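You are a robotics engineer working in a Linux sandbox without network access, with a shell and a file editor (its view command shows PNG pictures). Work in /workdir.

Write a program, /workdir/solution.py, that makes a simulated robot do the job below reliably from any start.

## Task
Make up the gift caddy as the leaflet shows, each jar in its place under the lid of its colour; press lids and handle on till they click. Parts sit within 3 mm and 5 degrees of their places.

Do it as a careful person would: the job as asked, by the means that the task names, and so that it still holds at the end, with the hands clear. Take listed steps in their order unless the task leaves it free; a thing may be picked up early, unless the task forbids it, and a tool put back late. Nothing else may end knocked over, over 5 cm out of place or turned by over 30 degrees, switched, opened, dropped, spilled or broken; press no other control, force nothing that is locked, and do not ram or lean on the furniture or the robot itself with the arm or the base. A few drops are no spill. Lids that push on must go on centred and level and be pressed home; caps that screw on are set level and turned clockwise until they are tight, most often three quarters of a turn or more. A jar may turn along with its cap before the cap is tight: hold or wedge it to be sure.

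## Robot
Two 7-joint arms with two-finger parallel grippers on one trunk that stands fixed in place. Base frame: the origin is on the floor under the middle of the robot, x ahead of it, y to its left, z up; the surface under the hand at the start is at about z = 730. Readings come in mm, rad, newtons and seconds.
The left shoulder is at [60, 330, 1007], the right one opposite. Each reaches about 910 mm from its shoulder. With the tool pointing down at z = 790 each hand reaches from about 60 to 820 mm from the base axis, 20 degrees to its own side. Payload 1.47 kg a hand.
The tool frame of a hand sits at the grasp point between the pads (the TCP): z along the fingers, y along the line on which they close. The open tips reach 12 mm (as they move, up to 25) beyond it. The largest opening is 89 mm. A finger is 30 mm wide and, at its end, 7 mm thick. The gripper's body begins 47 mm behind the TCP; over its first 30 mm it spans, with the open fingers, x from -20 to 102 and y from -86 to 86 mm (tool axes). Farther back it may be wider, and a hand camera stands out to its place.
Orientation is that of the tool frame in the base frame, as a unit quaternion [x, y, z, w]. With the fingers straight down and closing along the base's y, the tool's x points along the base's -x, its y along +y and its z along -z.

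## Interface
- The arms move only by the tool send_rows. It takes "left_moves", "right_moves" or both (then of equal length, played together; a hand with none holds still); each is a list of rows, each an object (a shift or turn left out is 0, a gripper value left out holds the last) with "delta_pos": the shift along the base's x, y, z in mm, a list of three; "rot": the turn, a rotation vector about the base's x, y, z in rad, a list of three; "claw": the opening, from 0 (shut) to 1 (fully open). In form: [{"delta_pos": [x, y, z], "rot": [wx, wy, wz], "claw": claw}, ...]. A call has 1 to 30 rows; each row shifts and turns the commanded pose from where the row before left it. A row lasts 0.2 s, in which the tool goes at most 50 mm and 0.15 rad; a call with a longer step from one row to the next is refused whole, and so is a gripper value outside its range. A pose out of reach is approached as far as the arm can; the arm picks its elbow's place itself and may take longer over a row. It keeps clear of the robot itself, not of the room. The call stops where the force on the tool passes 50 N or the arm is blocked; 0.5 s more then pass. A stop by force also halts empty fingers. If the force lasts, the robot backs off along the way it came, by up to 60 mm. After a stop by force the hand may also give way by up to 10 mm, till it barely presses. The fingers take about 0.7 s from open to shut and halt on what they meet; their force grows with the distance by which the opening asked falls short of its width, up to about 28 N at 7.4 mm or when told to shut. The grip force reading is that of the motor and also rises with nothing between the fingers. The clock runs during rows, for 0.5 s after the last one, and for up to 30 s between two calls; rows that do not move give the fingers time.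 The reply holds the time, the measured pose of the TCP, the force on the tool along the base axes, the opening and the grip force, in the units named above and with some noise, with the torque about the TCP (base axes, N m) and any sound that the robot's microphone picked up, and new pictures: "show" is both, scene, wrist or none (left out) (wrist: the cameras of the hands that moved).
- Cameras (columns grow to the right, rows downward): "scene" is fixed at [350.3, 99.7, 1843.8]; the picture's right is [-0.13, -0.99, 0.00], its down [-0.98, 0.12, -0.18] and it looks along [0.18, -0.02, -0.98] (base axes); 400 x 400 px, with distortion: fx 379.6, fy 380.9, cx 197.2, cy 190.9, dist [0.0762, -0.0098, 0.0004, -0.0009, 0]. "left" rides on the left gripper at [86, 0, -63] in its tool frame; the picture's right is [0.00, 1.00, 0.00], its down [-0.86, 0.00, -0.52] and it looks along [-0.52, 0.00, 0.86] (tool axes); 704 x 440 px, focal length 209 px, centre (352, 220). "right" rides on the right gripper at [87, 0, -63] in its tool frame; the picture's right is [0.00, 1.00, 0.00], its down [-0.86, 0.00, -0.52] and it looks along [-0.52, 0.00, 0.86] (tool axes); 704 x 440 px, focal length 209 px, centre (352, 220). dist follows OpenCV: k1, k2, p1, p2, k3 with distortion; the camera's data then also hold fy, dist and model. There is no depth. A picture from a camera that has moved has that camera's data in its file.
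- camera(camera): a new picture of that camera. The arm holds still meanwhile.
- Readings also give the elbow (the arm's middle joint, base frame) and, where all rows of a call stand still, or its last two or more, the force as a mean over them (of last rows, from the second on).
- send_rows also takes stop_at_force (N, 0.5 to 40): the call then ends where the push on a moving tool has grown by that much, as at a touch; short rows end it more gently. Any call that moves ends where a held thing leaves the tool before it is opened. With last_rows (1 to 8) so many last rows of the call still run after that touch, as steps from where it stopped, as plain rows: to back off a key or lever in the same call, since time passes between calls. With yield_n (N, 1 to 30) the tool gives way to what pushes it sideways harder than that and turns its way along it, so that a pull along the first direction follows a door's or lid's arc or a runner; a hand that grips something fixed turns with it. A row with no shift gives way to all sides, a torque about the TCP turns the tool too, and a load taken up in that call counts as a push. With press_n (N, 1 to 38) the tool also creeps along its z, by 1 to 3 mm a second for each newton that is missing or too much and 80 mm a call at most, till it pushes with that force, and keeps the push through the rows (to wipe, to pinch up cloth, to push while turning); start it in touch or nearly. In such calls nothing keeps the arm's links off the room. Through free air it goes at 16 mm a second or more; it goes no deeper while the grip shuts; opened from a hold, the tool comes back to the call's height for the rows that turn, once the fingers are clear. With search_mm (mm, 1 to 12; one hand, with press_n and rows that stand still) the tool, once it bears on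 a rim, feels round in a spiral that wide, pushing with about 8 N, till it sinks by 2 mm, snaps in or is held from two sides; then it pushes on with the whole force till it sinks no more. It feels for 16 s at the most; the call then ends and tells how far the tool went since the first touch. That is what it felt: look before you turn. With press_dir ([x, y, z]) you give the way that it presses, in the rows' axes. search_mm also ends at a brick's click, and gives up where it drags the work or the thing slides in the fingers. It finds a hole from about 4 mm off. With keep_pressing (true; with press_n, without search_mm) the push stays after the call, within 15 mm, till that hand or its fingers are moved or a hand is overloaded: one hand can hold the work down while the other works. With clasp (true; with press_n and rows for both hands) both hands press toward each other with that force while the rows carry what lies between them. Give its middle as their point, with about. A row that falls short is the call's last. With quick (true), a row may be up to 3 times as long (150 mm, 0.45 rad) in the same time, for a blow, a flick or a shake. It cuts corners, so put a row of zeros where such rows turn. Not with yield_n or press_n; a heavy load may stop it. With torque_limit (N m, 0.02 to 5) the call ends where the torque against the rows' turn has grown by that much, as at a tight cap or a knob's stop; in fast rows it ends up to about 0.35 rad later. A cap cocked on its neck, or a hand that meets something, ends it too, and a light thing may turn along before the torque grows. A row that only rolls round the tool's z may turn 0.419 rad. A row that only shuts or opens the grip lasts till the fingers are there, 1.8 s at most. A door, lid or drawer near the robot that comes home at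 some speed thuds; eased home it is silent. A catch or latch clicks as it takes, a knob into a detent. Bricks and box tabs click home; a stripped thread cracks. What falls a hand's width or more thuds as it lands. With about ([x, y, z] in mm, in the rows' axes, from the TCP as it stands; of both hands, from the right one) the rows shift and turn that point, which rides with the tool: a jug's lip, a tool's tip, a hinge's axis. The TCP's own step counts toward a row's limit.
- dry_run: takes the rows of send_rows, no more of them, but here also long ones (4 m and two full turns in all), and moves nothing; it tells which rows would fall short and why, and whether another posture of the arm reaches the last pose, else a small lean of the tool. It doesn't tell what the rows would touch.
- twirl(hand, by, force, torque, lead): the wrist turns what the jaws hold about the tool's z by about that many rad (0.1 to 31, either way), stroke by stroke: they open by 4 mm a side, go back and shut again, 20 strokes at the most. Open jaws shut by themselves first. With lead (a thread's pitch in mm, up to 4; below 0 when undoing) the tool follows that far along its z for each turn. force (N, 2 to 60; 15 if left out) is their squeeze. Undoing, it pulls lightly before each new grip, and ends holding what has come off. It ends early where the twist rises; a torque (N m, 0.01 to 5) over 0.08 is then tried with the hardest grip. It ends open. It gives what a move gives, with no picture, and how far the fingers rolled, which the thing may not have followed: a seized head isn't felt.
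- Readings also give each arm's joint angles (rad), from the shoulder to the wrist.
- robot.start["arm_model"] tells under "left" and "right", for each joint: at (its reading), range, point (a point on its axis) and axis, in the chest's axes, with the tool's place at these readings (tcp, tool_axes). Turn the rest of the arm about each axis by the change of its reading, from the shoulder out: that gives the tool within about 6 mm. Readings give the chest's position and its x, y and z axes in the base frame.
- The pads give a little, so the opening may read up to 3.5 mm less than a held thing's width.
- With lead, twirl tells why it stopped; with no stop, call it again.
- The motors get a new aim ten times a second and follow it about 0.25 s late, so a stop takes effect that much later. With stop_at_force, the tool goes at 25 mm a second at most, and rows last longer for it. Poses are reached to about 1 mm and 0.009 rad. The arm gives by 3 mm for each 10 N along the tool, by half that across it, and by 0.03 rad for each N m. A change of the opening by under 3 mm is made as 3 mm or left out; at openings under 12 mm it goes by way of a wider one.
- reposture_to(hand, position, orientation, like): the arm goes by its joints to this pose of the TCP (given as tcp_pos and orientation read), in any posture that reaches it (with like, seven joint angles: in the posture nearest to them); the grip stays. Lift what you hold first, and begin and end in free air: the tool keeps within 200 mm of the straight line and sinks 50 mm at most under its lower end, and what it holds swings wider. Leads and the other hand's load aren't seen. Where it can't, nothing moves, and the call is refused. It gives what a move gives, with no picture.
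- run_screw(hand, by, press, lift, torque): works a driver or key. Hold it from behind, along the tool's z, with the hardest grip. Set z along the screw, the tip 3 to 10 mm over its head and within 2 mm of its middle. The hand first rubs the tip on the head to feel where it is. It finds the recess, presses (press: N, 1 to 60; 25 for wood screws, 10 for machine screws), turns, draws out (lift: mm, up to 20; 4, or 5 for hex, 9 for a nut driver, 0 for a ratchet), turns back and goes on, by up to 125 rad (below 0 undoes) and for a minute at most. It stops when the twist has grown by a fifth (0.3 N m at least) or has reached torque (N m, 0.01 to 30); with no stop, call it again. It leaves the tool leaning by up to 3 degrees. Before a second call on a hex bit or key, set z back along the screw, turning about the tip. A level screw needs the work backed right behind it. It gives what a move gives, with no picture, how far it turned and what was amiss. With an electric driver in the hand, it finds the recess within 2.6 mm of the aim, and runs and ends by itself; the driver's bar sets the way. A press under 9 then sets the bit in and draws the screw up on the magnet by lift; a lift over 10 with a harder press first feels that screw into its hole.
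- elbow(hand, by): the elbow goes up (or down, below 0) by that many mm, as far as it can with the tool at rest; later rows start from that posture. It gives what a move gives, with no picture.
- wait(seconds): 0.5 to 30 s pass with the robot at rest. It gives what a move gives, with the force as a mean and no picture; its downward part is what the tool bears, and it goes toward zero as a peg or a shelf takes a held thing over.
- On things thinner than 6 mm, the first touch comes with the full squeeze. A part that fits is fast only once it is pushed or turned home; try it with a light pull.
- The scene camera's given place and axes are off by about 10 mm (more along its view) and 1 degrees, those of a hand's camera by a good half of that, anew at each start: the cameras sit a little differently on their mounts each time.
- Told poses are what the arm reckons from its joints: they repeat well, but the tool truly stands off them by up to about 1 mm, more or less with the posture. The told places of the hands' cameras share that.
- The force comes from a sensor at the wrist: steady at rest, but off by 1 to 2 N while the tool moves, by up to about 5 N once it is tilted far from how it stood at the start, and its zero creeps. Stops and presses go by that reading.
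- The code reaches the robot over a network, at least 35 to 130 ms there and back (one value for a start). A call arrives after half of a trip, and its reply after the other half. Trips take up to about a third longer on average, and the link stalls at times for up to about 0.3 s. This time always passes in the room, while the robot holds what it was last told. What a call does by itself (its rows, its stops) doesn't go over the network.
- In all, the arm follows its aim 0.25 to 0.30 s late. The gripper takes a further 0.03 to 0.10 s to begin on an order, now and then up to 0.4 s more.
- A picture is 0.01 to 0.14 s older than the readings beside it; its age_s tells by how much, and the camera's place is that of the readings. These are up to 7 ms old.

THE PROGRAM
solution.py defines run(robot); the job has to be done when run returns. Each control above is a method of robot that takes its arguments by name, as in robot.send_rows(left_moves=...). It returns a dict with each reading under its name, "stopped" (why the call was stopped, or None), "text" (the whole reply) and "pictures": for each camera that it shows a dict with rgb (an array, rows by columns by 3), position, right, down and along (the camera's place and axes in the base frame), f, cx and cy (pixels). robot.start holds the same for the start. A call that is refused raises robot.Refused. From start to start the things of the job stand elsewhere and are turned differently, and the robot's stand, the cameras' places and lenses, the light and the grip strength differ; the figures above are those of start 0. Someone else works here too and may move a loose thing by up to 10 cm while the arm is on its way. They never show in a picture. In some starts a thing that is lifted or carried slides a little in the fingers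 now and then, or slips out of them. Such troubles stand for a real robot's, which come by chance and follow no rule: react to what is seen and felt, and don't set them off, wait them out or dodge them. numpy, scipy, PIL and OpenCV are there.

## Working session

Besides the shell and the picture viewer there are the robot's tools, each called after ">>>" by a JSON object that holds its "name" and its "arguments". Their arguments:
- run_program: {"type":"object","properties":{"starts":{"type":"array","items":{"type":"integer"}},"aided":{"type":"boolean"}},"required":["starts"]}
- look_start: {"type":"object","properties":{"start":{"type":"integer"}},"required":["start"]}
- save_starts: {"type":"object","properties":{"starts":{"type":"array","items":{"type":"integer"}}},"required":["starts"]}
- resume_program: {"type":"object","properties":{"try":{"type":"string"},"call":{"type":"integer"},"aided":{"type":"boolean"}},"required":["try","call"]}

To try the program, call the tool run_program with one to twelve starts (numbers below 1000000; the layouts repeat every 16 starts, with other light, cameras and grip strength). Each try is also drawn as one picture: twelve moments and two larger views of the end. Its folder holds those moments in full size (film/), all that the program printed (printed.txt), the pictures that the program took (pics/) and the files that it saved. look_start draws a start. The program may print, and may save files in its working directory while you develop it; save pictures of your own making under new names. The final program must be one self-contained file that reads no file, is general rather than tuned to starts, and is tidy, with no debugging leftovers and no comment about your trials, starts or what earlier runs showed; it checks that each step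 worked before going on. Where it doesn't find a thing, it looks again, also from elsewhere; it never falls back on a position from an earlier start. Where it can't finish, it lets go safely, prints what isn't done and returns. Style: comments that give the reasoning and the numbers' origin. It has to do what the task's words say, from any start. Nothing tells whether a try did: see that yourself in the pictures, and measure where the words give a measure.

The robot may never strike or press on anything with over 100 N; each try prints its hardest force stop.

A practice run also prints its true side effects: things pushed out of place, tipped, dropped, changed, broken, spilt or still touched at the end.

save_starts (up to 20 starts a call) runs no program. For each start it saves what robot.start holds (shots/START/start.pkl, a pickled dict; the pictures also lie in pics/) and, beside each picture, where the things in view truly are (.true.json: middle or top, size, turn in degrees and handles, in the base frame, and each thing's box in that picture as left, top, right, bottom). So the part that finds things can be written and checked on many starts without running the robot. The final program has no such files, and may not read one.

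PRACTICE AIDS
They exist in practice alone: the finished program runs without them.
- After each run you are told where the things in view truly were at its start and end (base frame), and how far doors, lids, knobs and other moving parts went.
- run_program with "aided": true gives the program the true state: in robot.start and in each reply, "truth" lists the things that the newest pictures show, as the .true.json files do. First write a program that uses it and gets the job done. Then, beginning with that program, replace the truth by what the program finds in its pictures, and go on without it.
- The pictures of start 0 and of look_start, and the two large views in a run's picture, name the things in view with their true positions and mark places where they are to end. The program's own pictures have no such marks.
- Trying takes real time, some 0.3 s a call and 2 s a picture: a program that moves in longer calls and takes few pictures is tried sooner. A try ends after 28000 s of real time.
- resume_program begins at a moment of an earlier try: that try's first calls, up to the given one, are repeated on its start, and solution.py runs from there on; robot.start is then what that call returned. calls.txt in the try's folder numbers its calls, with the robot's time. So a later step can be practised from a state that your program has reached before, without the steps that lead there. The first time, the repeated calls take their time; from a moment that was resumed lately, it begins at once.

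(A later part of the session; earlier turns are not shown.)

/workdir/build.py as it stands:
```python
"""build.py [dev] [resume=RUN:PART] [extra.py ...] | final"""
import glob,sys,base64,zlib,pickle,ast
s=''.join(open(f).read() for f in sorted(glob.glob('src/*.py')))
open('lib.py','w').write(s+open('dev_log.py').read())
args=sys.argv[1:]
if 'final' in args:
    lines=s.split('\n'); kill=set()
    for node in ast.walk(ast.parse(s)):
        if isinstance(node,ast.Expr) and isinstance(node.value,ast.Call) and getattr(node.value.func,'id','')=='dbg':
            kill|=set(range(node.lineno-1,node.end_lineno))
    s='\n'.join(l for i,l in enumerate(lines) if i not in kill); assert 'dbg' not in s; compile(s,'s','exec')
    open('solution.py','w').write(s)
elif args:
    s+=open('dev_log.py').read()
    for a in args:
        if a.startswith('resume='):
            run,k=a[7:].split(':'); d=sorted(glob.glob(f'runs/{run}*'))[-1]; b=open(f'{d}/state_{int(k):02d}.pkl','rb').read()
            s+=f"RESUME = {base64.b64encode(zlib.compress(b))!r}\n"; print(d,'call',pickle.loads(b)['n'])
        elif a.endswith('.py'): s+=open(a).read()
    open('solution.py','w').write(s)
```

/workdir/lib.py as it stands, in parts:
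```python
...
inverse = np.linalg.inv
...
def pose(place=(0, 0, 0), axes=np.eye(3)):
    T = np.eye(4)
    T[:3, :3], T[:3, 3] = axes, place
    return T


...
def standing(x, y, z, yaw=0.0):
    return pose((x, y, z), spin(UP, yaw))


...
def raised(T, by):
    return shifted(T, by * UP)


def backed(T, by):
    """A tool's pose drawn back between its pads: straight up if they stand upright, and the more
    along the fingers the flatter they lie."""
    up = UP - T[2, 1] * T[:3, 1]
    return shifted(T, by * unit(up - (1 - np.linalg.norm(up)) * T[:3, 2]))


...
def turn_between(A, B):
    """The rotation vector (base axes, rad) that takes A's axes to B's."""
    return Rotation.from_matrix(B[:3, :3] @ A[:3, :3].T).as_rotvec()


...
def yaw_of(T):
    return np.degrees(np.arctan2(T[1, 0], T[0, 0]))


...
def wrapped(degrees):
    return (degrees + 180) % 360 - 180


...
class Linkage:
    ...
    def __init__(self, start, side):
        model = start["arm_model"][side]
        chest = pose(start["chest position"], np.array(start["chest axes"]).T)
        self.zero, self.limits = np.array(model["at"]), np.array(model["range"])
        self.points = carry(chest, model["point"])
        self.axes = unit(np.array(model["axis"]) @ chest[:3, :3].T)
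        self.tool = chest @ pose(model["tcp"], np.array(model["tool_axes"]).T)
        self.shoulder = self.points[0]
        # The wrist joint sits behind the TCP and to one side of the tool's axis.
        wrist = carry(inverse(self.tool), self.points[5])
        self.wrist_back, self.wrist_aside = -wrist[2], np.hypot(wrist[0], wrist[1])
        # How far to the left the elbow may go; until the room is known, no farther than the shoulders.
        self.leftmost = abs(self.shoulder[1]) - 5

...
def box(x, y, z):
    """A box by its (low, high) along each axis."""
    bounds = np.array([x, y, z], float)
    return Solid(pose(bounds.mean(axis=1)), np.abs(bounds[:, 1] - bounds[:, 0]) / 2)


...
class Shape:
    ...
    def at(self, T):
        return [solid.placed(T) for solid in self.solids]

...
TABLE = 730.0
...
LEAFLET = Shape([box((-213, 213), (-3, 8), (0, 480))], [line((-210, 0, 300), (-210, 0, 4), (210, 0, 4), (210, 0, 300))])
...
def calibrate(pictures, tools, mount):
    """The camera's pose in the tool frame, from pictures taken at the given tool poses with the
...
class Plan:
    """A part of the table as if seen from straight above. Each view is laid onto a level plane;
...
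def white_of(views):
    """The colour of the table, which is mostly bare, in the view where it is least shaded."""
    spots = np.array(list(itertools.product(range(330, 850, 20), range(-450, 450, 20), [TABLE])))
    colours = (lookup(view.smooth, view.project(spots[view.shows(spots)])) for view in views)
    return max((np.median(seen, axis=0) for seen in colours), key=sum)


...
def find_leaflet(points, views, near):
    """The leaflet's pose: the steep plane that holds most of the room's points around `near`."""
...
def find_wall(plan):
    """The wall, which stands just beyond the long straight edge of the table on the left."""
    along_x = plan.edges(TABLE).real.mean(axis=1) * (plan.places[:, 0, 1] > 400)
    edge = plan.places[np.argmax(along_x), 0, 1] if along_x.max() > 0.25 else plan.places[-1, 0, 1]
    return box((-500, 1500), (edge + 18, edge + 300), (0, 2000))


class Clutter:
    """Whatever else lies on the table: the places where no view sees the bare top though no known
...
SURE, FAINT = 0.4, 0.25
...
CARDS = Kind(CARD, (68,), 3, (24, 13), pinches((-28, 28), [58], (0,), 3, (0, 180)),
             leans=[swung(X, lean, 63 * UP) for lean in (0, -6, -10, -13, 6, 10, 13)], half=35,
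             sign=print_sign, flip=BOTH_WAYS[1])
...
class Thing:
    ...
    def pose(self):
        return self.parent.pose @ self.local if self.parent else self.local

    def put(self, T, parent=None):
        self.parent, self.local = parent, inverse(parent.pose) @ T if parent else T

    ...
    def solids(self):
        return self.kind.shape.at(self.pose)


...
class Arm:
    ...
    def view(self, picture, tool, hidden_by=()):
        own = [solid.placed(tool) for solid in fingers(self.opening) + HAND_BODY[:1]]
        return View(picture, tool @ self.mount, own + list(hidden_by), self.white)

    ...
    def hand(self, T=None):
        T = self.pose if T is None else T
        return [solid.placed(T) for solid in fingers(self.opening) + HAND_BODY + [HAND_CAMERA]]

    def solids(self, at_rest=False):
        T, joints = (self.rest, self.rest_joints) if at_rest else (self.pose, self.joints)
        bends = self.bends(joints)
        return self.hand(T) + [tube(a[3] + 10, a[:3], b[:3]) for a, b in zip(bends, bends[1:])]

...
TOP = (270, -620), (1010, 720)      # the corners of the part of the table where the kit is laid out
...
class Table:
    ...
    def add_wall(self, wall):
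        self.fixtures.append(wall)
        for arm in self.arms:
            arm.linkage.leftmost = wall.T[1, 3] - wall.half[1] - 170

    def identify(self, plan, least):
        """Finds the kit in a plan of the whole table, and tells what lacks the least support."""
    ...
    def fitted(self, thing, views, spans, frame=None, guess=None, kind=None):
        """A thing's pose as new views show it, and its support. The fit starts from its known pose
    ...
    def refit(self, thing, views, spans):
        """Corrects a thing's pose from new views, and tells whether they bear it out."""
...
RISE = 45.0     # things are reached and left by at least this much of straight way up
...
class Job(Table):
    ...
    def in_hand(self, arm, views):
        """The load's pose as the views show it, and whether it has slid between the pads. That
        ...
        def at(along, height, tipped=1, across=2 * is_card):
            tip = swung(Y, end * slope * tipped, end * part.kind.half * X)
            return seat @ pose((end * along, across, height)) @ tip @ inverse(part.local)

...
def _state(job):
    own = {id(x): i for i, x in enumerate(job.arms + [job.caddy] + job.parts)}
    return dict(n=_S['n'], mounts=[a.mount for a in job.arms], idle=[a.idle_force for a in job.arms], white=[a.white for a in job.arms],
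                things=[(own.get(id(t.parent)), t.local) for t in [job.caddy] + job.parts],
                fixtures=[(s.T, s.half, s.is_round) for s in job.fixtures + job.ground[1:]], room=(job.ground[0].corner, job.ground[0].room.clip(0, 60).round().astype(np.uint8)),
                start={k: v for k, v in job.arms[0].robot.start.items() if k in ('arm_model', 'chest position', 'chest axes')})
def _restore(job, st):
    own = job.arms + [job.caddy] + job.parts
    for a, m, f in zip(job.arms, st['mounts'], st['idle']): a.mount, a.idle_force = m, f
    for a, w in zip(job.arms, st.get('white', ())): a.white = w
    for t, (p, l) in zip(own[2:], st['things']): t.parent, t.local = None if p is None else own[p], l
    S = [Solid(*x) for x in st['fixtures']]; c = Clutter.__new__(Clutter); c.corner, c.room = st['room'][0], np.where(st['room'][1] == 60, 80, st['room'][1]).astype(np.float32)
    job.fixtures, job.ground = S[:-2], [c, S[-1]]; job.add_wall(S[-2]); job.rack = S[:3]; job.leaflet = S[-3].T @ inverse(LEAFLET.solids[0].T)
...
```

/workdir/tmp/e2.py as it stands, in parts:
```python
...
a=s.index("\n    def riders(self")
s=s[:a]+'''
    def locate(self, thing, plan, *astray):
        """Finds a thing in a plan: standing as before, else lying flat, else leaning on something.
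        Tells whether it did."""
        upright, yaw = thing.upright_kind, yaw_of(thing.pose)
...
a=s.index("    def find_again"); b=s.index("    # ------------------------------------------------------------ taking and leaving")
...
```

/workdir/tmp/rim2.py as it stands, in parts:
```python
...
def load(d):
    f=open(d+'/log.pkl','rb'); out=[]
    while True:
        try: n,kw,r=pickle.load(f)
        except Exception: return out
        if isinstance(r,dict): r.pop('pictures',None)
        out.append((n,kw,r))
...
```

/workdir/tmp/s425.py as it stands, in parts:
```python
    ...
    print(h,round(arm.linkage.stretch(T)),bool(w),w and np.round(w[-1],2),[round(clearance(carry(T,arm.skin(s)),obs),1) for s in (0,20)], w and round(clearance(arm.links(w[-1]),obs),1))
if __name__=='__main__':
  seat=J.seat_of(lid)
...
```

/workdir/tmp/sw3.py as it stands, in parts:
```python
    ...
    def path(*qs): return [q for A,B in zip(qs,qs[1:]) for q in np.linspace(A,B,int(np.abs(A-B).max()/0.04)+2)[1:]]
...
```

```bash
cd /workdir; cut -c1-200 runs/048_start113/dbg.txt | grep -v "press" | head -330
```

```text
 33    66 caddy [ 737.4   97.5  730. ] 171.0 0.5
 33    66 dividers [ 551.5   79.9  734. ] -90.0 0.61
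 33    66 handle [ 659.7 -291.6  734. ] -0.2 0.56
 33    66 card [ 808.6  325.9  734. ] 90.2 0.54
 33    66 [('green', 565, 258), ('blue', 623, 368), ('orange', 522, 383)]
 33    66 [('red', 465, -176), ('yellow', 584, -216), ('green', 424, 169), ('pink', 442, 78), ('blue', 624, -111), ('orange', 493, -56)]
 63   140 caddy [ 737.5   97.4  730. ] 170.9 0.5
 63   140 dividers [ 551.2   79.7  734. ] -90.1 0.55
 63   140 handle [ 659.8 -291.5  734. ] -0.2 0.58
 63   140 card [ 808.7  326.1  734. ] 90.1 0.55
 63   140 [('red', 875, 428), ('yellow', 730, 437), ('green', 565, 258), ('pink', 428, 249), ('blue', 622, 368), ('orange', 522, 383)]
 63   140 [('red', 465, -176), ('yellow', 584, -217), ('green', 424, 169), ('pink', 442, 78), ('blue', 624, -112), ('orange', 493, -55)]
 63   140 handle: right cost 33.8 tilt 45 x -38 yaw -0 -> 83 [-1.4  0.6  1.4  2.3 -1.8  0.5  1.4]
 63   140 long divider: left cost 20.2 tilt 24 x -4 yaw -90 -> -99 [ 0.2  0.5  0.1  1.9  0.5  0.7 -1.6]
 66   174   fit long divider: 0.81 [-0.9  1.   0. ] [ 0.   0.   0.7]  ERR [ 0.3  0.6  0. ]
 68   178   gripped 4.0 [ 0.1 -0.   0.2] [ 0.2  0.   0.2]
 73   189   in hand 2 0.57 0.59  [-0.4 -2.7  0.3]  ERR [ 0.3  0.8 -0.6]
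 73   189   held  ERR [-0.  -1.2 -0. ]
 73   189   fit caddy: 0.41 [-0.3  1.3  0. ] [ 0.  0. -0.]  ERR [ 1.2  1.4  0. ]
 75   194   entered True [  2.5   0.5  38.7] [ 0.  -0.2  0.4]
 76   195   flush [-1.5 -0.  39. ] [ 0.1 -2.1  0.9] False
 77   198   level [-1.2  0.5 32.4] [-2.   0.2  1.2] False
 78   201   lowered [ 0.4 -0.1 -0.1] [ 0.9  0.2  1.8] False
 82   206   fit caddy: 0.37 [ 2.1  4.8  0. ] [ 0.   0.  -0.3]  ERR [ 0.3  1.1  0. ]
 82   206   fit long divider: 0.73 [ 0.2  1.1  0.5] [ 0.5  0.5  0. ]  ERR [-1.4 -1.3  0.5]
 82   206 first short divider: left cost 14.3 tilt 0 x -26 yaw -90 -> -9 [ 0.4  0.4  0.   1.9 -0.   0.8 -1.1]
 86   214   fit first short divider: 0.75 [-0.7 -0.8  0. ] [ 0.   0.   0.7]  ERR [ 0.5 -1.2  0. ]
 88   218   gripped 4.0 [-0.4  0.  -0.2] [-0.1  0.1  0.4]
 93   230   in hand 2 0.64 0.63  [-0.3  0.  -0.2]  ERR [ 1.7  0.7 -0.1]
 93   230   held  ERR [ 1.5  0.7 -0.3]
 93   230   fit caddy: 0.29 [ 1.2  1.8  0. ] [ 0.  0.  0.]  ERR [-0.6 -1.9  0. ]
 93   230 find again caddy
100   251   candidate caddy [ 739.4  101.1  730. ] [ 0.  0.  1.] 0.69  ERR [ 8.4 -2.6  0. ]
100   251   candidate caddy [ 731.5   56.8  730. ] [ 0.  0.  1.] 0.37  ERR [  0.4 -46.9   0. ]
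100   251   candidate caddy [ 667.6  113.5  730. ] [ 0.  0.  1.] 0.31  ERR [-63.4   9.8   0. ]
100   251   candidate caddy [ 619.8   70.4  730. ] [ 0.  0.  1.] 0.19  ERR [-115.2  -36.6    0. ]
100   251   candidate caddy [ 758.3   97.5  730. ] [ 0.  0.  1.] 0.29  ERR [27.3 -6.2  0. ]
100   251   candidate caddy [ 584.2  115.1  730. ] [ 0.  0.  1.] 0.15  ERR [-154.8   12.1    0. ]
100   251   candidate caddy [ 697.6   72.2  730. ] [ 0.  0.  1.] 0.33  ERR [-38.1 -34.8   0. ]
100   251   candidate caddy [ 584.2   39.5  730. ] [ 0.  0.  1.] 0.12  ERR [-154.8  -63.4    0. ]
100   251   candidate caddy [ 576.8   15.8  730. ] [ 0.  0.  1.] 0.16  ERR [-154.2  -87.8    0. ]
100   251   candidate caddy [ 544.8   78.1  730. ] [ 0.  0.  1.] 0.12  ERR [-190.4  -28.9    0. ]
100   251   candidate caddy [670.2 -72.2 730. ] [ 0.  0.  1.] 0.14  ERR [ -65.5 -179.1    0. ]
100   251   candidate caddy [ 702.3 -114.3  730. ] [ 0.  0.  1.] 0.19  ERR [ -28.7 -217.9    0. ]
100   251   candidate caddy [ 704.   291.2  730. ] [ 0.  0.  1.] 0.15  ERR [-31.5 184.3   0. ]
100   251   candidate caddy [ 659.7   69.1  730. ] [ 0.  0.  1.] 0.2  ERR [-71.3 -34.6   0. ]
100   251   candidate caddy [704.9 -77.9 730. ] [ 0.  0.  1.] 0.17  ERR [ -30.8 -184.8    0. ]
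100   251   candidate caddy [ 656.    47.2  730. ] [ 0.  0.  1.] 0.19  ERR [-75.1 -56.5   0. ]
100   251   candidate caddy [ 605.5  182.6  730. ] [ 0.  0.  1.] 0.2  ERR [-125.5   78.9    0. ]
100   251   candidate caddy [ 746.   321.1  730. ] [ 0.  0.  1.] 0.16  ERR [  15.   217.4    0. ]
100   251   candidate caddy [715.2 -36.1 730. ] [ 0.  0.  1.] 0.2  ERR [ -15.9 -139.8    0. ]
100   251   candidate caddy [ 582.1  169.8  730. ] [ 0.  0.  1.] 0.11  ERR [-156.9   66.6    0. ]
100   251   candidate caddy [ 638.5  155.2  730. ] [ 0.  0.  1.] 0.2  ERR [-97.2  48.3   0. ]
100   251   candidate caddy [ 757.4  319.1  730. ] [ 0.  0.  1.] 0.2  ERR [  26.4  215.4    0. ]
100   251   merits caddy [0.69]  ERR [ 0.5 -1.2  0. ]
100   251 found caddy 0 [ 739.  101.  730.]  ERR [ 0.5 -1.2  0. ]
102   263   entered True [  2.2   0.9  38.1] [ 0.3 -0.1  0.4]
103   264   flush [-2.  -0.8 38.8] [ 2.2 -0.9  0.8] False
104   268   level [-0.4  0.9 33. ] [ 0.1 -0.2 -0.2] False
105   272   lowered [-0.3 -0.2 -0.7] [ 0.4  0.4  1.7] False
109   276   fit caddy: 0.52 [-3.1 -1.   0. ] [ 0.   0.   0.3]  ERR [ 0.6 -1.3  0. ]
109   276   fit first short divider: 0.81 [ 1.4  0.6 -1.4] [-1.   0.5  0. ]  ERR [ 0.7  0.6 -1.4]
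109   276 second short divider: left cost 15.4 tilt 12 x -27 yaw -90 -> -9 [ 0.3  0.3  0.1  2.2  0.3  0.6 -1.4]
113   285   fit second short divider: 0.72 [-0.8 -0.2  0. ] [ 0.   0.   0.6]  ERR [ 0.4 -0.7  0. ]
115   289   gripped 4.0 [-0.2 -0.  -0.3] [-0.2 -0.1  0.1]
120   300   in hand 2 0.62 0.62  [ 0.  -0.  -1.8]  ERR [ 1.4  0.6 -1.2]
120   300   held  ERR [ 1.6  0.6 -2.9]
120   300   fit caddy: 0.53 [ 0.8 -1.   0. ] [ 0.   0.  -0.1]  ERR [ 1.4 -2.3  0. ]
122   306   entered True [ 2.9 -0.3 38.5] [ 0.5 -0.2  0.2]
123   307   flush [-2.   0.4 39.9] [ 2.8  0.   0.5] False
124   311   level [-0.5  0.3 32.1] [ 0.2  0.2 -0.1] False
125   314   lowered [-1.1 -0.2 -1. ] [ 0.5  1.5  0.3] False
129   319   fit caddy: 0.34 [-4.8 -2.5  0. ] [ 0.   0.   0.3]  ERR [-1.4 -2.8  0. ]
129   319   fit second short divider: 0.87 [-2.3  0.3 -3.8] [ 0.2  1.  -0. ]  ERR [ 2.6  0.8 -3.8]
129   319 red jar: left cost 21.6 tilt 38 x -8 yaw 0 -> -15 [-0.2  1.   0.1  1.2  0.1  0.3 -0.3]
135   329   fit red jar: 0.38 [ 4.8  1.   0. ] [ 0.  0.  0.]  ERR [ 1.3  2.1  0. ]
135   329 TROUBLE the red jar has been moved
135   329 find again red jar
140   337   candidate red jar [ 876.8  427.6  730. ] [ 0.  0.  1.] 0.39  ERR [-2.2  0.6  0. ]
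140   337   scores [ 840.9  451.4  763.9] [ 100.  100.  100.  100.  100.  100.]
140   337   candidate red jar [ 842.2  450.3  763. ] [ 0.8 -0.5  0.2] 0.29  ERR [-7.5  5.5  5.1]
140   337   candidate red jar [ 846.   454.6  757.6] [ 0.7 -0.6  0.3] 0.31  ERR [-7.2  6.3  3. ]
140   337   candidate red jar [ 848.3  448.4  763.5] [ 0.8 -0.5  0.2] 0.27  ERR [-2.3  2.2  5.6]
140   337   candidate red jar [ 841.1  452.2  763. ] [ 0.8 -0.5  0.2] 0.28  ERR [-9.   6.6  4.5]
140   337   candidate red jar [ 913.9  405.3  776.5] [-0.8  0.5 -0.2] 0.27  ERR [ 6.  -2.9  5.7]
140   337   candidate red jar [ 841.6  452.3  762.1] [ 0.8 -0.5  0.2] 0.25  ERR [-8.5  6.5  2.9]
140   337   candidate red jar [ 840.7  450.3  765.2] [ 0.9 -0.5  0.2] 0.27  ERR [-8.5  5.8  5.6]
140   337   candidate red jar [ 876.9  427.8  730. ] [ 0.  0.  1.] 0.41  ERR [-2.1  0.8  0. ]
140   337   candidate red jar [ 870.9  430.   800. ] [-0. -0. -1.] 0.32  ERR [-8.1  3.   0. ]
140   337   candidate red jar [ 831.3  434.8  756.7] [ 1. -0.  0.] 0.33  ERR [-12.7   7.1  -8.3]
140   337   candidate red jar [ 840.5  402.9  756.7] [ 0.8  0.6  0. ] 0.35  ERR [-11.9  -1.3  -8.3]
140   337   candidate red jar [ 850.3  394.8  756.7] [ 0.6  0.8  0. ] 0.34  ERR [-8.5 -3.6 -8.3]
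140   337   candidate red jar [ 870.2  382.8  756.7] [ 0.1  1.   0. ] 0.34  ERR [-6.4 -9.3 -8.3]
140   337   candidate red jar [ 907.   392.6  756.7] [-0.5  0.9  0. ] 0.3  ERR [11.6 -3.5 -8.3]
140   337   candidate red jar [ 923.6  413.1  756.7] [-0.9  0.4  0. ] 0.34  ERR [13.3  1.7 -8.3]
140   337   merits red jar [0.41]  ERR [-2.1  0.8  0. ]
140   337 found red jar 0 [ 877.  428.  730.]  ERR [-2.1  0.8  0. ]
140   337 red jar: left cost 21.8 tilt 38 x -8 yaw 0 -> -15 [-0.2  1.   0.1  1.1  0.1  0.3 -0.3]
144   347   fit red jar: 0.39 [ 3.3  1.   0. ] [ 0.  0.  0.]  ERR [ 1.3  1.8  0. ]
146   352   gripped 54.0 [ 0.2  0.  -0. ] [-0.2  0.   0.1]
148   357   in hand 1 0.55 0.66  [-1.3  0.4 -3.4]  ERR [ 2.4  0.4 -0.1]
148   357   fit caddy: 0.64 [-1.8  1.6  0. ] [ 0.   0.  -0.2]  ERR [ 1.6  1.3  0. ]
150   363   lowered [ 0.5  1.1  0.3] [ 0.   0.4  2.6] False
153   366   fit caddy: 0.64 [-0.7  1.1  0. ] [ 0.   0.   0.3]  ERR [ 0.9  2.4  0. ]
153   366   fit red jar: 0.55 [-0.2 -0.7  0. ] [ 0.  0. -0.]  ERR [ 0.9  1.6  0. ]
153   366 yellow jar: left cost 20.0 tilt 15 x -1 yaw 0 -> -45 [-0.2  0.7  0.   1.6  0.1  0.7 -0.2]
158   374   fit yellow jar: 0.38 [ 3.9  2.   0. ] [ 0.  0.  0.]  ERR [ 1.9  1.7  0. ]
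158   374 TROUBLE the yellow jar has been moved
158   374 find again yellow jar
165   385   candidate blue jar [ 659.9  457.3  730. ] [ 0.  0.  1.] 0.51  ERR [-2.1  0.3  0. ]
165   385   scores [ 659.5  457.6  727. ] [ 100.   99.   98.   96.   96.   95.]
165   385   candidate blue jar [ 659.6  458.1  726.9] [ 0.  0.  1.] 0.53  ERR [-2.2  1.5 -3.1]
165   385   candidate blue jar [ 658.4  456.4  733.4] [ 0. -0.  1.] 0.43  ERR [-2.7 -1.4  3.3]
165   385   candidate blue jar [ 659.7  458.3  728. ] [ 0. -0.  1.] 0.53  ERR [-2.1  1.2 -2. ]
165   385   candidate blue jar [ 659.   457.9  727.3] [ 0.  0.  1.] 0.54  ERR [-2.   1.3 -2.7]
165   385   candidate blue jar [ 661.   461.8  810.6] [-0. -0. -1.] 0.43  ERR [-1.7  3.6 10.7]
165   385   candidate blue jar [ 660.   457.4  730. ] [ 0.  0.  1.] 0.5  ERR [-2.   0.4  0. ]
165   385   candidate blue jar [ 659.9  458.1  800. ] [-0. -0. -1.] 0.38  ERR [-2.1  1.1  0. ]
165   385   merits blue jar [0.35, 0.37, 0.37, 0.43, 0.43]  ERR [-2.   0.4  0. ]
165   385   candidate yellow jar [ 729.6  438.6  730. ] [ 0.  0.  1.] 0.44  ERR [-2.4  1.6  0. ]
165   385   candidate yellow jar [ 832.2  324.2  730. ] [ 0.  0.  1.] 0.18  ERR [ 100.2 -112.8    0. ]
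165   385   in cell [ 693.9  115.4  736. ] 0.23  ERR [ -38.1 -321.6    6. ]
165   385   in cell [ 694.5  114.4  806. ] 0.19  ERR [ -37.5 -322.6    6. ]
165   385   scores [ 701.3  165.2  870.6] [ 100.   99.   98.   97.   97.   96.]
165   385   scores [ 733.9  432.   743.3] [ 100.  100.  100.  100.  100.   99.]
165   385   candidate yellow jar [ 737.6  438.1  739.9] [-0.2 -0.   1. ] 0.43  ERR [-1.7  0.8  9.2]
165   385   candidate yellow jar [ 739.7  439.4  739.8] [-0.2 -0.   1. ] 0.38  ERR [-1.1  1.4  8.7]
165   385   candidate yellow jar [ 729.2  438.3  730. ] [ 0.  0.  1.] 0.45  ERR [-2.8  1.3  0. ]
165   385   candidate yellow jar [ 682.1  430.   756.7] [ 1.   0.1  0. ] 0.25  ERR [-15.2  -2.6  -8.3]
165   385   candidate yellow jar [ 694.7  402.   756.7] [ 0.7  0.7  0. ] 0.33  ERR [-13.2  -9.6  -8.3]
165   385   candidate yellow jar [ 699.1  399.   756.7] [ 0.6  0.8  0. ] 0.32  ERR [-11.6 -10.3  -8.3]
165   385   candidate yellow jar [ 739.   397.6  756.7] [-0.1  1.   0. ] 0.34  ERR [ 2.7 -4.7 -8.3]
165   385   candidate yellow jar [ 750.7  396.5  756.7] [-0.4  0.9  0. ] 0.34  ERR [ 5.1 -8.2 -8.3]
165   385   candidate yellow jar [ 777.5  416.8  756.7] [-0.9  0.5  0. ] 0.35  ERR [15.4 -2.4 -8.3]
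165   385   merits yellow jar [0.1, 0.44, 0.45]  ERR [-2.8  1.3  0. ]
165   385 found yellow jar 0 [ 729.  438.  730.]  ERR [-2.8  1.3  0. ]
165   385 yellow jar: left cost 20.0 tilt 15 x -1 yaw 0 -> -45 [-0.2  0.7  0.   1.6  0.1  0.7 -0.2]
170   402   fit yellow jar: 0.44 [ 4.5  0.5  0. ] [ 0.  0.  0.]  ERR [ 1.7  1.8  0. ]
172   406   gripped 53.6 [-0.1  0.  -0.3] [-0.1  0.1 -0.1]
174   412   in hand 1 0.5 0.48  [-0.8  0.7 -2.8]  ERR [ 1.2 -0.2 -0.5]
174   412   fit caddy: 0.59 [-0.6 -2.3  0. ] [ 0.   0.   0.2]  ERR [ 0.3  0.1  0. ]
176   418   lowered [ 0.3  0.2 -0.2] [-0.1  0.2  1.6] False
179   421   fit caddy: 0.34 [ 0.6  0.9  0. ] [ 0.   0.  -0.3]  ERR [ 0.9  1.1  0. ]
179   421   fit yellow jar: 0.43 [ 0.3 -1.   0. ] [ 0.  0.  0.]  ERR [ 2.  -1.1  0. ]
179   421 green jar: right cost 18.8 tilt 30 x -5 yaw 45 -> 30 [ 0.9  0.9 -0.   1.3 -0.1  0.4  0.1]
184   432   fit green jar: 0.52 [ 1.2  0.8  0. ] [ 0.  0.  0.]  ERR [ 1.1 -0.2  0. ]
186   436   gripped 52.8 [ 0.3 -0.  -0.2] [-0.5  0.2 -0.4]
188   441   in hand 1 0.51 0.57  [ 1.6  0.9  0.8]  ERR [ 1.8 -1.  -0.2]
188   441   fit caddy: 0.89 [ 0.  -2.4  0. ] [ 0.   0.  -0.4]  ERR [ 1.  -1.3  0. ]
190   447   lowered [-0.4  1.   0.1] [-1.2 -0.1  2.5] False
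193   451   fit caddy: 0.84 [-0.  -0.3  0. ] [ 0.  0. -0.]  ERR [ 0.9 -1.7  0. ]
193   451   fit green jar: 0.50 [-0.8 -0.4  0. ] [ 0.  0. -0.]  ERR [ 0.1 -1.8  0. ]
193   451 pink jar: left cost 13.6 tilt 0 x 0 yaw -15 -> -15 [ 0.2 -0.1 -0.   2.6 -0.   0.7 -0. ]
198   461   fit pink jar: 0.40 [-0.1  1.4  0. ] [ 0.  0.  0.]  ERR [ 0.6 -0.4  0. ]
200   465   gripped 52.8 [ 0.1 -0.   0.1] [ 0.   0.   0.3]
202   470   in hand 1 0.58 0.58  [-1.6  0.4 -1.2]  ERR [ 0.5  0.6 -1.4]
202   470   fit caddy: 0.36 [-0.2  4.5  0. ] [ 0.   0.   0.9]  ERR [ 0.8  2.8  0. ]
202   470 find again caddy
213   495   candidate caddy [ 733.9   98.1  730. ] [ 0.  0.  1.] 0.69  ERR [ 8.9 -2.6  0. ]
213   495   candidate caddy [ 721.1   25.6  730. ] [ 0.  0.  1.] 0.37  ERR [ -4.  -75.1   0. ]
213   495   candidate caddy [ 746.1  169.6  730. ] [ 0.  0.  1.] 0.5  ERR [ 21.1  68.9   0. ]
213   495   candidate caddy [ 692.6   68.4  730. ] [ 0.  0.  1.] 0.37  ERR [-37.  -35.6   0. ]
213   495   candidate caddy [ 758.6  240.6  730. ] [ 0.  0.  1.] 0.43  ERR [  33.5  139.9    0. ]
213   495   candidate caddy [ 620.4   78.7  730. ] [ 0.  0.  1.] 0.24  ERR [-109.2  -25.2    0. ]
213   495   candidate caddy [709.3 -45.8 730. ] [ 0.  0.  1.] 0.32  ERR [ -15.7 -146.5    0. ]
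213   495   candidate caddy [ 662.1  110.4  730. ] [ 0.  0.  1.] 0.32  ERR [-63.    9.7   0. ]
213   495   candidate caddy [ 704.9  139.9  730. ] [ 0.  0.  1.] 0.35  ERR [-24.8  36.    0. ]
213   495   candidate caddy [ 587.   107.5  730. ] [ 0.  0.  1.] 0.24  ERR [-138.1    6.8    0. ]
213   495   candidate caddy [ 632.9  152.4  730. ] [ 0.  0.  1.] 0.27  ERR [-96.8  48.5   0. ]
213   495   candidate caddy [727.6 -12.1 730. ] [ 0.  0.  1.] 0.22  ERR [  -2.1 -116.1    0. ]
213   495   candidate caddy [ 760.7  102.9  730. ] [ 0.  0.  1.] 0.2  ERR [ 27.7   2.9   0. ]
213   495   candidate caddy [762.2 -46.9 730. ] [ 0.  0.  1.] 0.13  ERR [  29.2 -146.9    0. ]
213   495   candidate caddy [ 537.5   71.2  730. ] [ 0.  0.  1.] 0.15  ERR [-191.6  -32.8    0. ]
213   495   candidate caddy [ 649.6   38.2  730. ] [ 0.  0.  1.] 0.26  ERR [-75.4 -62.5   0. ]
213   495   candidate caddy [679.7  -3.9 730. ] [ 0.  0.  1.] 0.23  ERR [ -50.  -107.8    0. ]
213   495   candidate caddy [ 575.2   35.6  730. ] [ 0.  0.  1.] 0.13  ERR [-149.8  -64.8    0. ]
213   495   candidate caddy [ 761.7   29.2  730. ] [ 0.  0.  1.] 0.14  ERR [ 28.7 -70.9   0. ]
213   495   candidate caddy [ 731.1  226.3  730. ] [ 0.  0.  1.] 0.16  ERR [ -1.9 125.9   0. ]
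213   495   candidate caddy [ 763.2  319.7  730. ] [ 0.  0.  1.] 0.14  ERR [  30.2  219.9    0. ]
213   495   merits caddy [0.43, 0.5, 0.69]  ERR [ 1.  -1.2  0. ]
213   495 found caddy 0 [ 734.   98.  730.]  ERR [ 1.  -1.2  0. ]
215   507   lowered [ 0.3 -0.2 -0.8] [ 0.1 -0.2  0.5] False
218   511   fit caddy: 0.46 [ 1.7 -0.7  0. ] [ 0.   0.   0.3]  ERR [ 1.8 -1.4  0. ]
218   511   fit pink jar: 0.34 [ 0.7 -0.1  0. ] [ 0.  0.  0.]  ERR [ 2.9 -0.7  0. ]
218   511 blue jar: left cost 16.8 tilt 0 x 0 yaw -45 -> -60 [-0.2  0.6  0.   1.6 -0.   1.  -1. ]
224   522   fit blue jar: 0.36 [ 2.1 -0.2  0. ] [ 0.  0. -0.]  ERR [ 0.1  0.3  0. ]
226   526   gripped 54.0 [-0.2  0.  -0. ] [ 0.2  0.2  0.2]
228   533   in hand 1 0.51 0.52  [-0.9  1.5 -2.3]  ERR [ 0.9 -0.2 -0.5]
228   533   fit caddy: 0.41 [-2.6  2.1  0. ] [ 0.  0.  0.]  ERR [-0.9  0.7  0. ]
228   533 find again caddy
238   558   candidate caddy [ 733.9   97.3  730. ] [ 0.  0.  1.] 0.7  ERR [ 8.9 -3.4  0. ]
238   558   candidate caddy [ 721.7   24.9  730. ] [ 0.  0.  1.] 0.39  ERR [ -3.4 -75.7   0. ]
238   558   candidate caddy [ 662.1  109.6  730. ] [ 0.  0.  1.] 0.31  ERR [-62.9   8.9   0. ]
238   558   candidate caddy [ 704.8  139.2  730. ] [ 0.  0.  1.] 0.31  ERR [-24.9  35.2   0. ]
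238   558   candidate caddy [ 692.5   67.7  730. ] [ 0.  0.  1.] 0.37  ERR [-37.2 -36.2   0. ]
238   558   candidate caddy [ 746.2  168.8  730. ] [ 0.  0.  1.] 0.43  ERR [ 21.2  68.1   0. ]
238   558   candidate caddy [ 620.7   79.7  730. ] [ 0.  0.  1.] 0.31  ERR [-109.   -24.3    0. ]
238   558   candidate caddy [709.5 -46.2 730. ] [ 0.  0.  1.] 0.29  ERR [ -15.6 -146.8    0. ]
238   558   candidate caddy [ 589.2  118.5  730. ] [ 0.  0.  1.] 0.25  ERR [-135.8   17.8    0. ]
238   558   candidate caddy [ 632.8  151.3  730. ] [ 0.  0.  1.] 0.28  ERR [-96.9  47.3   0. ]
238   558   candidate caddy [ 758.4  240.3  730. ] [ 0.  0.  1.] 0.32  ERR [  33.4  139.6    0. ]
238   558   candidate caddy [ 714.4  285.1  730. ] [ 0.  0.  1.] 0.14  ERR [-15.2 181.2   0. ]
238   558   candidate caddy [ 744.6  243.1  730. ] [ 0.  0.  1.] 0.18  ERR [  11.6  143.3    0. ]
238   558   candidate caddy [ 575.8   34.6  730. ] [ 0.  0.  1.] 0.11  ERR [-149.2  -65.8    0. ]
238   558   candidate caddy [ 742.4  316.9  730. ] [ 0.  0.  1.] 0.13  ERR [  17.4  216.3    0. ]
238   558   candidate caddy [ 759.6  314.2  730. ] [ 0.  0.  1.] 0.16  ERR [  34.5  213.6    0. ]
238   558   candidate caddy [ 580.2   62.7  730. ] [ 0.  0.  1.] 0.2  ERR [-144.9  -37.9    0. ]
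238   558   candidate caddy [680.   -4.5 730. ] [ 0.  0.  1.] 0.18  ERR [ -49.7 -108.4    0. ]
238   558   candidate caddy [ 736.3  214.9  730. ] [ 0.  0.  1.] 0.18  ERR [   3.3  114.9    0. ]
238   558   candidate caddy [ 764.6   28.4  730. ] [ 0.  0.  1.] 0.15  ERR [ 31.6 -71.7   0. ]
238   558   candidate caddy [ 649.9   37.7  730. ] [ 0.  0.  1.] 0.21  ERR [-75.2 -63.    0. ]
238   558   merits caddy [0.43, 0.7]  ERR [ 1. -2.  0.]
238   558 found caddy 0 [ 734.   97.  730.]  ERR [ 1. -2.  0.]
240   570   lowered [ 0.1 -0.1 -0.2] [ 0.3  0.5  1.5] False
243   573   fit caddy: 0.31 [-0.9  0.9  0. ] [ 0.   0.  -0.3]  ERR [-1.7  1.6  0. ]
243   573   fit blue jar: 0.35 [ 0.7 -2.1  0. ] [ 0.  0.  0.]  ERR [ 0.5 -1.6  0. ]
243   573 orange jar: left cost 16.2 tilt 8 x -1 yaw 0 -> -60 [-0.1  0.1  0.   2.4  0.   0.5 -0.1]
247   582   fit orange jar: 0.40 [ 2.   2.8  0. ] [ 0.  0.  0.]  ERR [ 0.9  0.9  0. ]
249   587   gripped 53.6 [ 0.3 -0.  -0.6] [ 0.1  0.3 -0.2]
251   592   in hand 1 0.45 0.49  [ -0.6   1.  -26.9]  ERR [ 1.1 -1.1 -0.6]
251   592   fit caddy: 0.68 [-0.3 -1.1  0. ] [ 0.   0.   0.1]  ERR [-2.   0.5  0. ]
253   599   lowered [ 0.5 -0.3 -0.9] [ 0.   0.1  0.1] False
256   602   fit caddy: 0.42 [-0.6  0.   0. ] [ 0.   0.   0.1]  ERR [-2.6  0.5  0. ]
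256   602   fit orange jar: 0.38 [ 0.5  0.1  0. ] [ 0.  0. -0.]  ERR [ 0.8  0.1  0. ]
256   602 red lid: left cost 11.3 tilt 15 x -1 yaw -45 -> -15 [ 0.9  0.6 -0.   1.7 -0.   0.5  0.2]
261   610   fit red lid: 0.70 [-0.2 -0.   0. ] [ 0.  0.  0.]  ERR [ 1.1 -0.   0. ]
263   615   gripped 58.0 [ 0.1  0.  -0.4] [-0.2  0.1  0.2]
265   621   in hand 1 0.78 0.77  [-0.8  0.2 -1.2]  ERR [ 1.2  0.8 -0.8]
265   621   fit caddy: 0.63 [ 3.  -0.3  0. ] [ 0.   0.  -0.2]  ERR [ 0.4  0.3  0. ]
265   621   fit red jar: 0.74 [ 0.   2.1  0. ] [ 0.  0.  0.]  ERR [ 0.3  1.7  0. ]
268   627   lowered [-0.8 -0.   7.4] [ 0.  -0.2 -0.6] True
271   631   lowered [ 0.1 -0.2  9.2] [ 0.5  0.1 -0.1] True
274   635   lowered [ 1.   0.6  9.8] [ 0.7 -0.5  0.6] True
277   639   lowered [ 0.5 -0.7  1.1] [ 0.   0.2  1. ] True
282   643    [heard] snap
286   650   fit caddy: 0.51 [ 0.6 -1.3  0. ] [ 0.   0.  -0.3]  ERR [ 1. -1.  0.]
286   650   fit red lid: 0.78 [-0.3  1.2  0. ] [ 0.  0. -0.]  ERR [ 1.   1.1  0. ]
286   650   miss [ 2.  -1.5 -0. ] True  ERR [ 3.  -0.4  0. ]
292   659   fit caddy: 0.55 [-1.1 -0.   0. ] [ 0.   0.   0.1]  ERR [-0.1 -1.   0. ]
292   659   fit red lid: 0.75 [ 0.7 -0.1  0. ] [ 0.  0. -0.]  ERR [ 0.4  0.7  0. ]
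292   659   miss [-0.7  0.1 -0. ] True  ERR [-0.3  0.7  0. ]
292   659 yellow lid: left cost 16.1 tilt 38 x -8 yaw -60 -> -60 [ 0.7  0.9  0.1  1.5  0.5  0.1 -0.8]
296   667   fit yellow lid: 0.50 [ 0.1  1.3  0. ] [ 0.  0.  0.]  ERR [ 0.7  0.8  0. ]
298   672   gripped 56.8 [-0.7 -0.   0.2] [ 0.   0.1 -0.1]
300   677   in hand 1 0.82 0.89  [-0.3  0.4 -1.9]  ERR [ 0.6  0.1  0.8]
300   677   fit caddy: 0.39 [-0.3  1.2  0. ] [ 0.   0.   0.6]  ERR [-0.4  0.2  0. ]
300   677   fit yellow jar: 0.49 [ 0.6  2.1  0. ] [ 0.  0.  0.]  ERR [ 1.3  0.5  0. ]
303   684   lowered [-0.1  0.1  1.5] [-1.1  0.   3.6] False
308   689    [heard] snap
312   694   fit caddy: 0.66 [ 0.3  0.8  0. ] [ 0.   0.  -0.4]  ERR [-0.1  1.   0. ]
312   694   fit yellow lid: 0.85 [-0.5 -0.7  0. ] [ 0.  0.  0.]  ERR [ 0.5  0.7  0. ]
312   694   miss [-0.1 -0.9  0. ] True  ERR [ 0.4 -0.2  0. ]
312   694 green lid: right cost 12.9 tilt 30 x -5 yaw 45 -> 30 [ 1.   0.5 -0.1  2.1 -0.5  0.   0.6]
317   704   fit green lid: 0.80 [ 0.2 -0.5  0. ] [ 0.  0.  0.]  ERR [ 1.1 -1.3  0. ]
319   709   gripped 57.6 [ 0.3  0.   0.1] [ 0.2  0.1  0.1]
321   714   in hand 1 0.8 0.82  [-1.3 -0.7 -2.2]  ERR [ 1.1 -1.7 -0.6]
321   714   fit caddy: 0.83 [ 1.3 -2.8  0. ] [ 0.   0.  -0.8]  ERR [ 1.2 -1.7  0. ]
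321   714   fit green jar: 0.60 [ 1.1  0.2  0. ] [ 0.  0.  0.]  ERR [ 1.3 -1.7  0. ]
324   721   lowered [ 0.7 -0.   1.2] [-0.2 -0.9  3.3] False
331   727    [heard] snap
335   733   fit caddy: 0.79 [-0.6  0.1  0. ] [ 0.   0.   0.2]  ERR [ 0.6 -1.6  0. ]
335   733   fit green lid: 0.72 [-0.7 -0.2  0. ] [ 0.  0.  0.]  ERR [-0.6 -2.3  0. ]
335   733   miss [ 0.7  0.  -0. ] True  ERR [ 0.1 -2.2  0. ]
335   733 pink lid: left cost 8.2 tilt 8 x -0 yaw -30 -> -15 [ 0.6  0.2 -0.   2.4 -0.   0.4  0.1]
339   743   fit pink lid: 0.75 [ 0.5  0.4  0. ] [ 0.  0.  0.]  ERR [ 0.6  0.2  0. ]
341   748   gripped 57.2 [ 0.3  0.  -0. ] [ 0.1 -0.1 -0.1]
343   752   in hand 1 0.76 0.78  [ 0.1 -0.  -0.2]  ERR [ 1.2  1.2 -0.6]
343   752   fit caddy: 0.74 [ 0.7  2.3  0. ] [ 0.   0.   0.7]  ERR [ 1.4  0.6  0. ]
343   752   fit pink jar: 0.67 [-2.6 -0.3  0. ] [ 0.  0. -0.]  ERR [ 0.3  1.1  0. ]
346   759   lowered [ 0.3 -0.1  0.8] [ 0.  -0.3  0.6] True
352   764    [heard] snap
356   771   fit caddy: 0.55 [-1.4 -0.9  0. ] [ 0.  0. -0.]  ERR [-0.  -0.3  0. ]
356   771   fit pink lid: 0.78 [ 2.5  0.5  0. ] [ 0.  0.  0.]  ERR [ 1.3  0.2  0. ]
356   771   miss [-0.8  0.6 -0. ] True  ERR [ 0.5  0.8  0. ]
356   771 blue lid: left cost 12.9 tilt 15 x -1 yaw -45 -> -45 [ 0.7  0.9  0.   1.3  0.   0.7 -0.2]
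360   778   fit blue lid: 0.74 [-0.6  1.3  0. ] [ 0.  0.  0.]  ERR [ 1.2  0.4  0. ]
362   783   gripped 58.0 [ 0.5  0.  -0.4] [ 0.1 -0.1  0.1]
364   788   in hand 1 0.83 0.82  [-0.3  0.3 -1.3]  ERR [ 1.3  0.5  0.5]
364   788   fit caddy: 0.66 [ 0.4 -1.1  0. ] [ 0.   0.   0.1]  ERR [ 0.4 -1.4  0. ]
364   788   fit blue jar: 0.69 [-1.3  5.3  0. ] [ 0.  0.  0.]  ERR [ 1.2  0.6  0. ]
367   794   lowered [ 0.1 -0.3  1.6] [ 0.3  0.3  3.4] False
371   798    [heard] snap
375   804   fit caddy: 0.34 [-0.6  3.1  0. ] [ 0.  0.  0.]  ERR [-0.2  1.7  0. ]
375   804   miss [ 1.  -3.2  0. ] False  ERR [ 1.8 -2.5  0. ]
375   804 orange lid: left cost 9.5 tilt 8 x -0 yaw -45 -> -45 [ 0.7  0.5  0.   1.9  0.   0.6 -0.1]
379   812   fit orange lid: 0.86 [ 0.1  0.6  0. ] [ 0.  0.  0.]
381   816   gripped 57.6 [ 0.5  0.  -0.2] [ 0.   0.   0.4]
383   820   in hand 1 0.82 0.79  [-0.3  0.3 -0.8]
383   820   fit caddy: 0.51 [-0.   3.1  0. ] [ 0.  0. -0.]  ERR [ 0.4  1.7  0. ]
383   820   fit orange jar: 0.50 [-3.6  0.   0. ] [ 0.  0.  0.]  ERR [ 0.1  1.3  0. ]
386   827   lowered [-0.1 -0.1  9.3] [ 0.2  0.  -0.1] True
389   831   lowered [-0.1 -0.2  7.7] [ 0.1  0.   0. ] True
392   835   lowered [ 0.  -0.5  2.7] [-0.1 -0.7  2.3] True
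397   839    [heard] snap
401   846   fit caddy: 0.64 [-2.3 -1.1  0. ] [ 0.  0.  0.]  ERR [-1.9  0.6  0. ]
401   846   fit orange lid: 0.82 [ 2.2  0.3  0. ] [ 0.  0.  0.]
401   846   miss [-0.8 -1.6  0. ] True
407   855   fit caddy: 0.59 [-0.2  0.   0. ] [ 0.  0.  0.]  ERR [-2.1  0.6  0. ]
407   855   fit orange lid: 0.80 [ 0.6 -0.7  0. ] [ 0.  0. -0.]
407   855   miss [-0.6  0.7  0. ] True
407   855 card: left cost 25.4 tilt 13 x 28 yaw -90 -> -99 [ 0.   0.9 -0.   1.1 -0.   0.9 -1.5]
410   860   fit card: 0.63 [ 0.  -4.1  0. ] [ 0.   0.   0.1]  ERR [-1.3 -3.   0. ]
412   864   gripped 3.6 [-0.4 -0.  -0.3] [-2.1 -0.4  0.8]
419   877   in hand 2 0.41 0.39  [ 0.   0.3 -3.2]  ERR [-0.  -3.2  1.5]
419   877   held  ERR [ 0.1 -2.5 -1.5]
419   877   fit caddy: 0.59 [ 1.5 -0.3  0. ] [ 0.   0.  -0.1]  ERR [-0.5  0.3  0. ]
421   886   entered True [ 2.3  1.8  6.8] [-0.1  0.2  0. ]
422   887   flush [ 1.1  1.2  7.5] [-0.6 -3.8  0.6] False
424   895   level [-3.   2.2  0.9] [-1.4 -3.4 -0.2] False
425   896   lowered [ 1.5  2.9 -1.3] [ 0.5 -0.1 -0.4] False
429   901   fit caddy: 0.55 [ 1.   2.9  0. ] [ 0.   0.  -1.1]  ERR [-0.5  0.3  0. ]
429   901   fit card: 0.63 [-0.1 -1.3  1.9] [ 1.  -1.1  0. ]  ERR [-0.7 -0.7  1.9]
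429   901 handle: right cost 32.2 tilt 55 x -42 yaw -0 -> 80 [ 0.1  0.2  0.1  2.5  0.3 -0.6 -0.2]
435   913   fit handle: 0.81 [-1.7 -0.7  0. ] [ 0.   0.  -0.1]
437   918   gripped 16.0 [ 0.1 -0.   0.1] [ 0.9  0.3  0.4]
443   933   in hand 2 0.54 0.66 SLID [ 1.   5.5  0.1]
443   933   held
443   933   fit handle: 0.69 [-0.5 -0.   0. ] [-0.1  0.1 -0.1]
443   933   fit caddy: 0.55 [ 1.4  1.9  0. ] [ 0.  0.  0.]  ERR [ 0.9  2.2  0. ]
446   940   lowered [-0.   0.1  3.3] [ 0.3 -0.2  1.5] True
453   946    [heard] snap
459   958 cpu 132
```

```bash
cd /workdir; python build.py; ls shots | tr '\n' ' ' | cut -c1-600; grep -n "^RISE\|^SLIDE\|^HOVER" -A1 src/*; ls runs/047_start113/pics | grep png | head -40 | tr '\n' ' '
```

```text
0 1 10 1000 1001 1002 1003 1004 1005 1006 1007 1008 1009 1010 1011 1012 1013 1014 1015 1016 1017 1018 1019 1020 1021 1022 1023 1024 1025 1026 1027 1028 1029 1030 1031 1032 1033 1034 1035 1036 1037 1038 1039 1040 1041 1042 1043 1044 1045 1046 1047 1048 1049 1050 1051 1052 1053 1054 1055 1056 1057 1058 1059 11 12 13 14 15 2 3 4 5 6 7 8 82 9 
src/80_planning.py:5:RISE = 45.0     # things are reached and left by at least this much of straight way up
src/80_planning.py:6:SLIDE = 20.0    # about as far as a thing can slide down between the pads and still be held
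src/80_planning.py-7-# Where one hand can hold a thing for the other to take: between the shoulders, above all else.
--
src/80_planning.py:10:HOVER = SLIDE + 8       # how far above its surroundings a load waits for the last look
src/80_planning.py-11-
000_left.png 000_right.png 000_scene.png 006_left.png 009_left.png 012_left.png 014_left.png 017_left.png 019_left.png 022_left.png 026_right.png 028_right.png 031_right.png 033_right.png 036_right.png 038_right.png 041_right.png 046_left.png 048_left.png 051_left.png 054_left.png 056_left.png 059_left.png 062_left.png 066_right.png 068_right.png 071_right.png 073_right.png 076_right.png 078_right.png 081_right.png 086_left.png 092_left.png 094_right.png 104_left.png 105_right.png 110_left.png 116_left.png 118_right.png 121_right.png 
```

>>> {"name": "save_starts", "arguments": {"starts": [113]}}

```text
shots/113: start.pkl, pics/000_scene.true.json, pics/000_right.true.json, pics/000_left.true.json
```

```bash
cd /workdir; cat > tmp/re113.py <<'E'
import sys,glob,json,pickle,os,numpy as np,cv2
sys.path.insert(0,'.')
import lib
from lib import *
np.set_printoptions(precision=2,suppress=True,linewidth=200)
D='runs/047_start113/pics/'
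class R: start=pickle.load(open('shots/113/start.pkl','rb'))
job=Job(R); told={a.side:a.mount for a in job.arms}
def pic(name):
    p=json.load(open(D+name+'.json')); p['rgb']=cv2.imread(D+name+'.png')[...,::-1].copy(); side=name.split('_')[1]
    cam=pose(p['position'],Rotation.from_matrix(np.c_[p['right'],p['down'],p['along']]).as_matrix())
    return p,cam@inverse(told[side])
names=[os.path.basename(p)[:-4] for p in sorted(glob.glob(D+'*.png'))]
if os.path.exists('tmp/re113.pkl'): lib._restore(job,pickle.load(open('tmp/re113.pkl','rb')))
else:
    views,points=[],[]
    for rnd in (names[3:17],names[17:31]):
      for arm in job.arms:
        P,T=zip(*[pic(n) for n in rnd if arm.side in n])
        arm.mount,seen=calibrate(P,T,arm.mount); arm.white=white_of(map(arm.view,P,T)); points.append(seen); views+=map(arm.view,P,T)
    plan=Plan(views,*TOP); print(job.identify(plan,FAINT+0.03))
    job.fixtures+=LEAFLET.at(find_leaflet(np.vstack(points),views,job.caddy.pose[:3,3])); job.add_wall(find_wall(plan))
    job.ground=[Clutter(plan,job.solids()),box((200,1200),(-1500,1500),(TABLE-40,TABLE))]
    pickle.dump(lib._state(job),open('tmp/re113.pkl','wb'))
job.caddy.put(standing(728,98.4,TABLE,-9))
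for p in job.dividers+job.jars+job.lids: p.local,p.parent,p.done=p.seat,job.caddy,True
L,Rr=job.arms
lib.dbg=lambda *a,**k: print(*a)
def V(n,m,ol,orr):
    (p,A),(q,B)=pic(n),pic(m); L.pose,Rr.pose,L.opening,Rr.opening=A,B,ol,orr
    return [L.view(p,A,Rr.hand()),Rr.view(q,B,L.hand())]
card=job.card
if __name__=='__main__':
    for n in ('441_left','446_left','458_left'): T=pic(n)[1]; print(n,T[:3,3],T[:3,2],yaw_of(T))
    print('card',card.pose[:3,3])
    vs=V('446_left','449_right',3,88)
    g=[g for g in CARDS.grasps]
    for gr in g:
        T=L.pose@inverse(gr); print(gr[:3,3],T[:3,3],yaw_of(T))
    gr=min(g,key=lambda gr:np.linalg.norm((L.pose@inverse(gr))[:2,3]-(652,111))+abs(wrapped(yaw_of(L.pose@inverse(gr))+99)))
    card.parent,card.local,L.load=L,inverse(gr),card
    T,s=job.in_hand(L,vs); print((T-card.pose)[:3,3],s,np.degrees(turn_between(card.pose,T)))
    vs=V('458_left','459_right',13,88); L.load=None
    print('release',inverse(job.caddy.pose@card.seat)@backed(L.pose,-RISE)@inverse(gr))
    card.local,card.parent=card.seat,job.caddy
    print(job.refit(job.caddy,vs,dict(x=5,y=5,yaw=2)))
    for h in (0,4,8,12,16,20):
        T,s=job.fitted(card,vs,dict(x=3,y=1,z=6,roll=3,pitch=3),guess=raised(card.pose,h)); print(h,s,(inverse(card.pose)@T)[:3,3],np.degrees(turn_between(card.pose,T)))
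E
python tmp/re113.py
```

```text
[]
441_left [794.05 354.86 860.18] [ 0.23 -0.   -0.97] -90.24684469940607
446_left [652.09 138.4  921.35] [ 0.  0. -1.] -98.48174754800075
458_left [653.56 136.18 882.08] [ 0.01  0.04 -1.  ] -98.39846877746673
card [808.84 326.46 734.  ]
[-28.    0.   82.7] [648.07 110.86 838.6 ] -98.48174754800075
[-28.   -0.   82.7] [656.33 166.25 838.71] 81.51825245199925
[28.   0.  82.7] [656.33 166.25 838.71] -98.48174754800075
[28.  -0.  82.7] [648.07 110.86 838.6 ] 81.51825245199925
  in hand 2 0.41 0.47 SLID [ -0.31  -2.05 -12.11]
[ -0.31  -2.05 -12.11] True [-1.15  0.17 -0.  ]
release [[ 1.   -0.01  0.04 -0.81]
 [ 0.01  1.   -0.   -0.39]
 [-0.04  0.    1.   19.39]
 [ 0.    0.    0.    1.  ]]
  fit caddy: 0.54 [-0.53 -1.68  0.  ] [0.   0.   0.37]
True
0 0.45592926807321443 [-0.19  0.16  1.68] [-0.05  2.49 -0.  ]
4 0.4552752596469336 [-0.16  0.15  2.07] [-0.08  2.48 -0.  ]
8 0.6370236149967317 [-1.03  0.34 15.13] [1.03 2.14 0.  ]
12 0.6396921786480947 [-1.09  0.31 15.63] [1.11 2.16 0.  ]
16 0.5815092024376256 [-0.75  0.42 18.16] [0.79 2.1  0.  ]
20 0.5711226688469194 [-0.84  0.1  19.79] [ 0.71  0.77 -0.  ]
```

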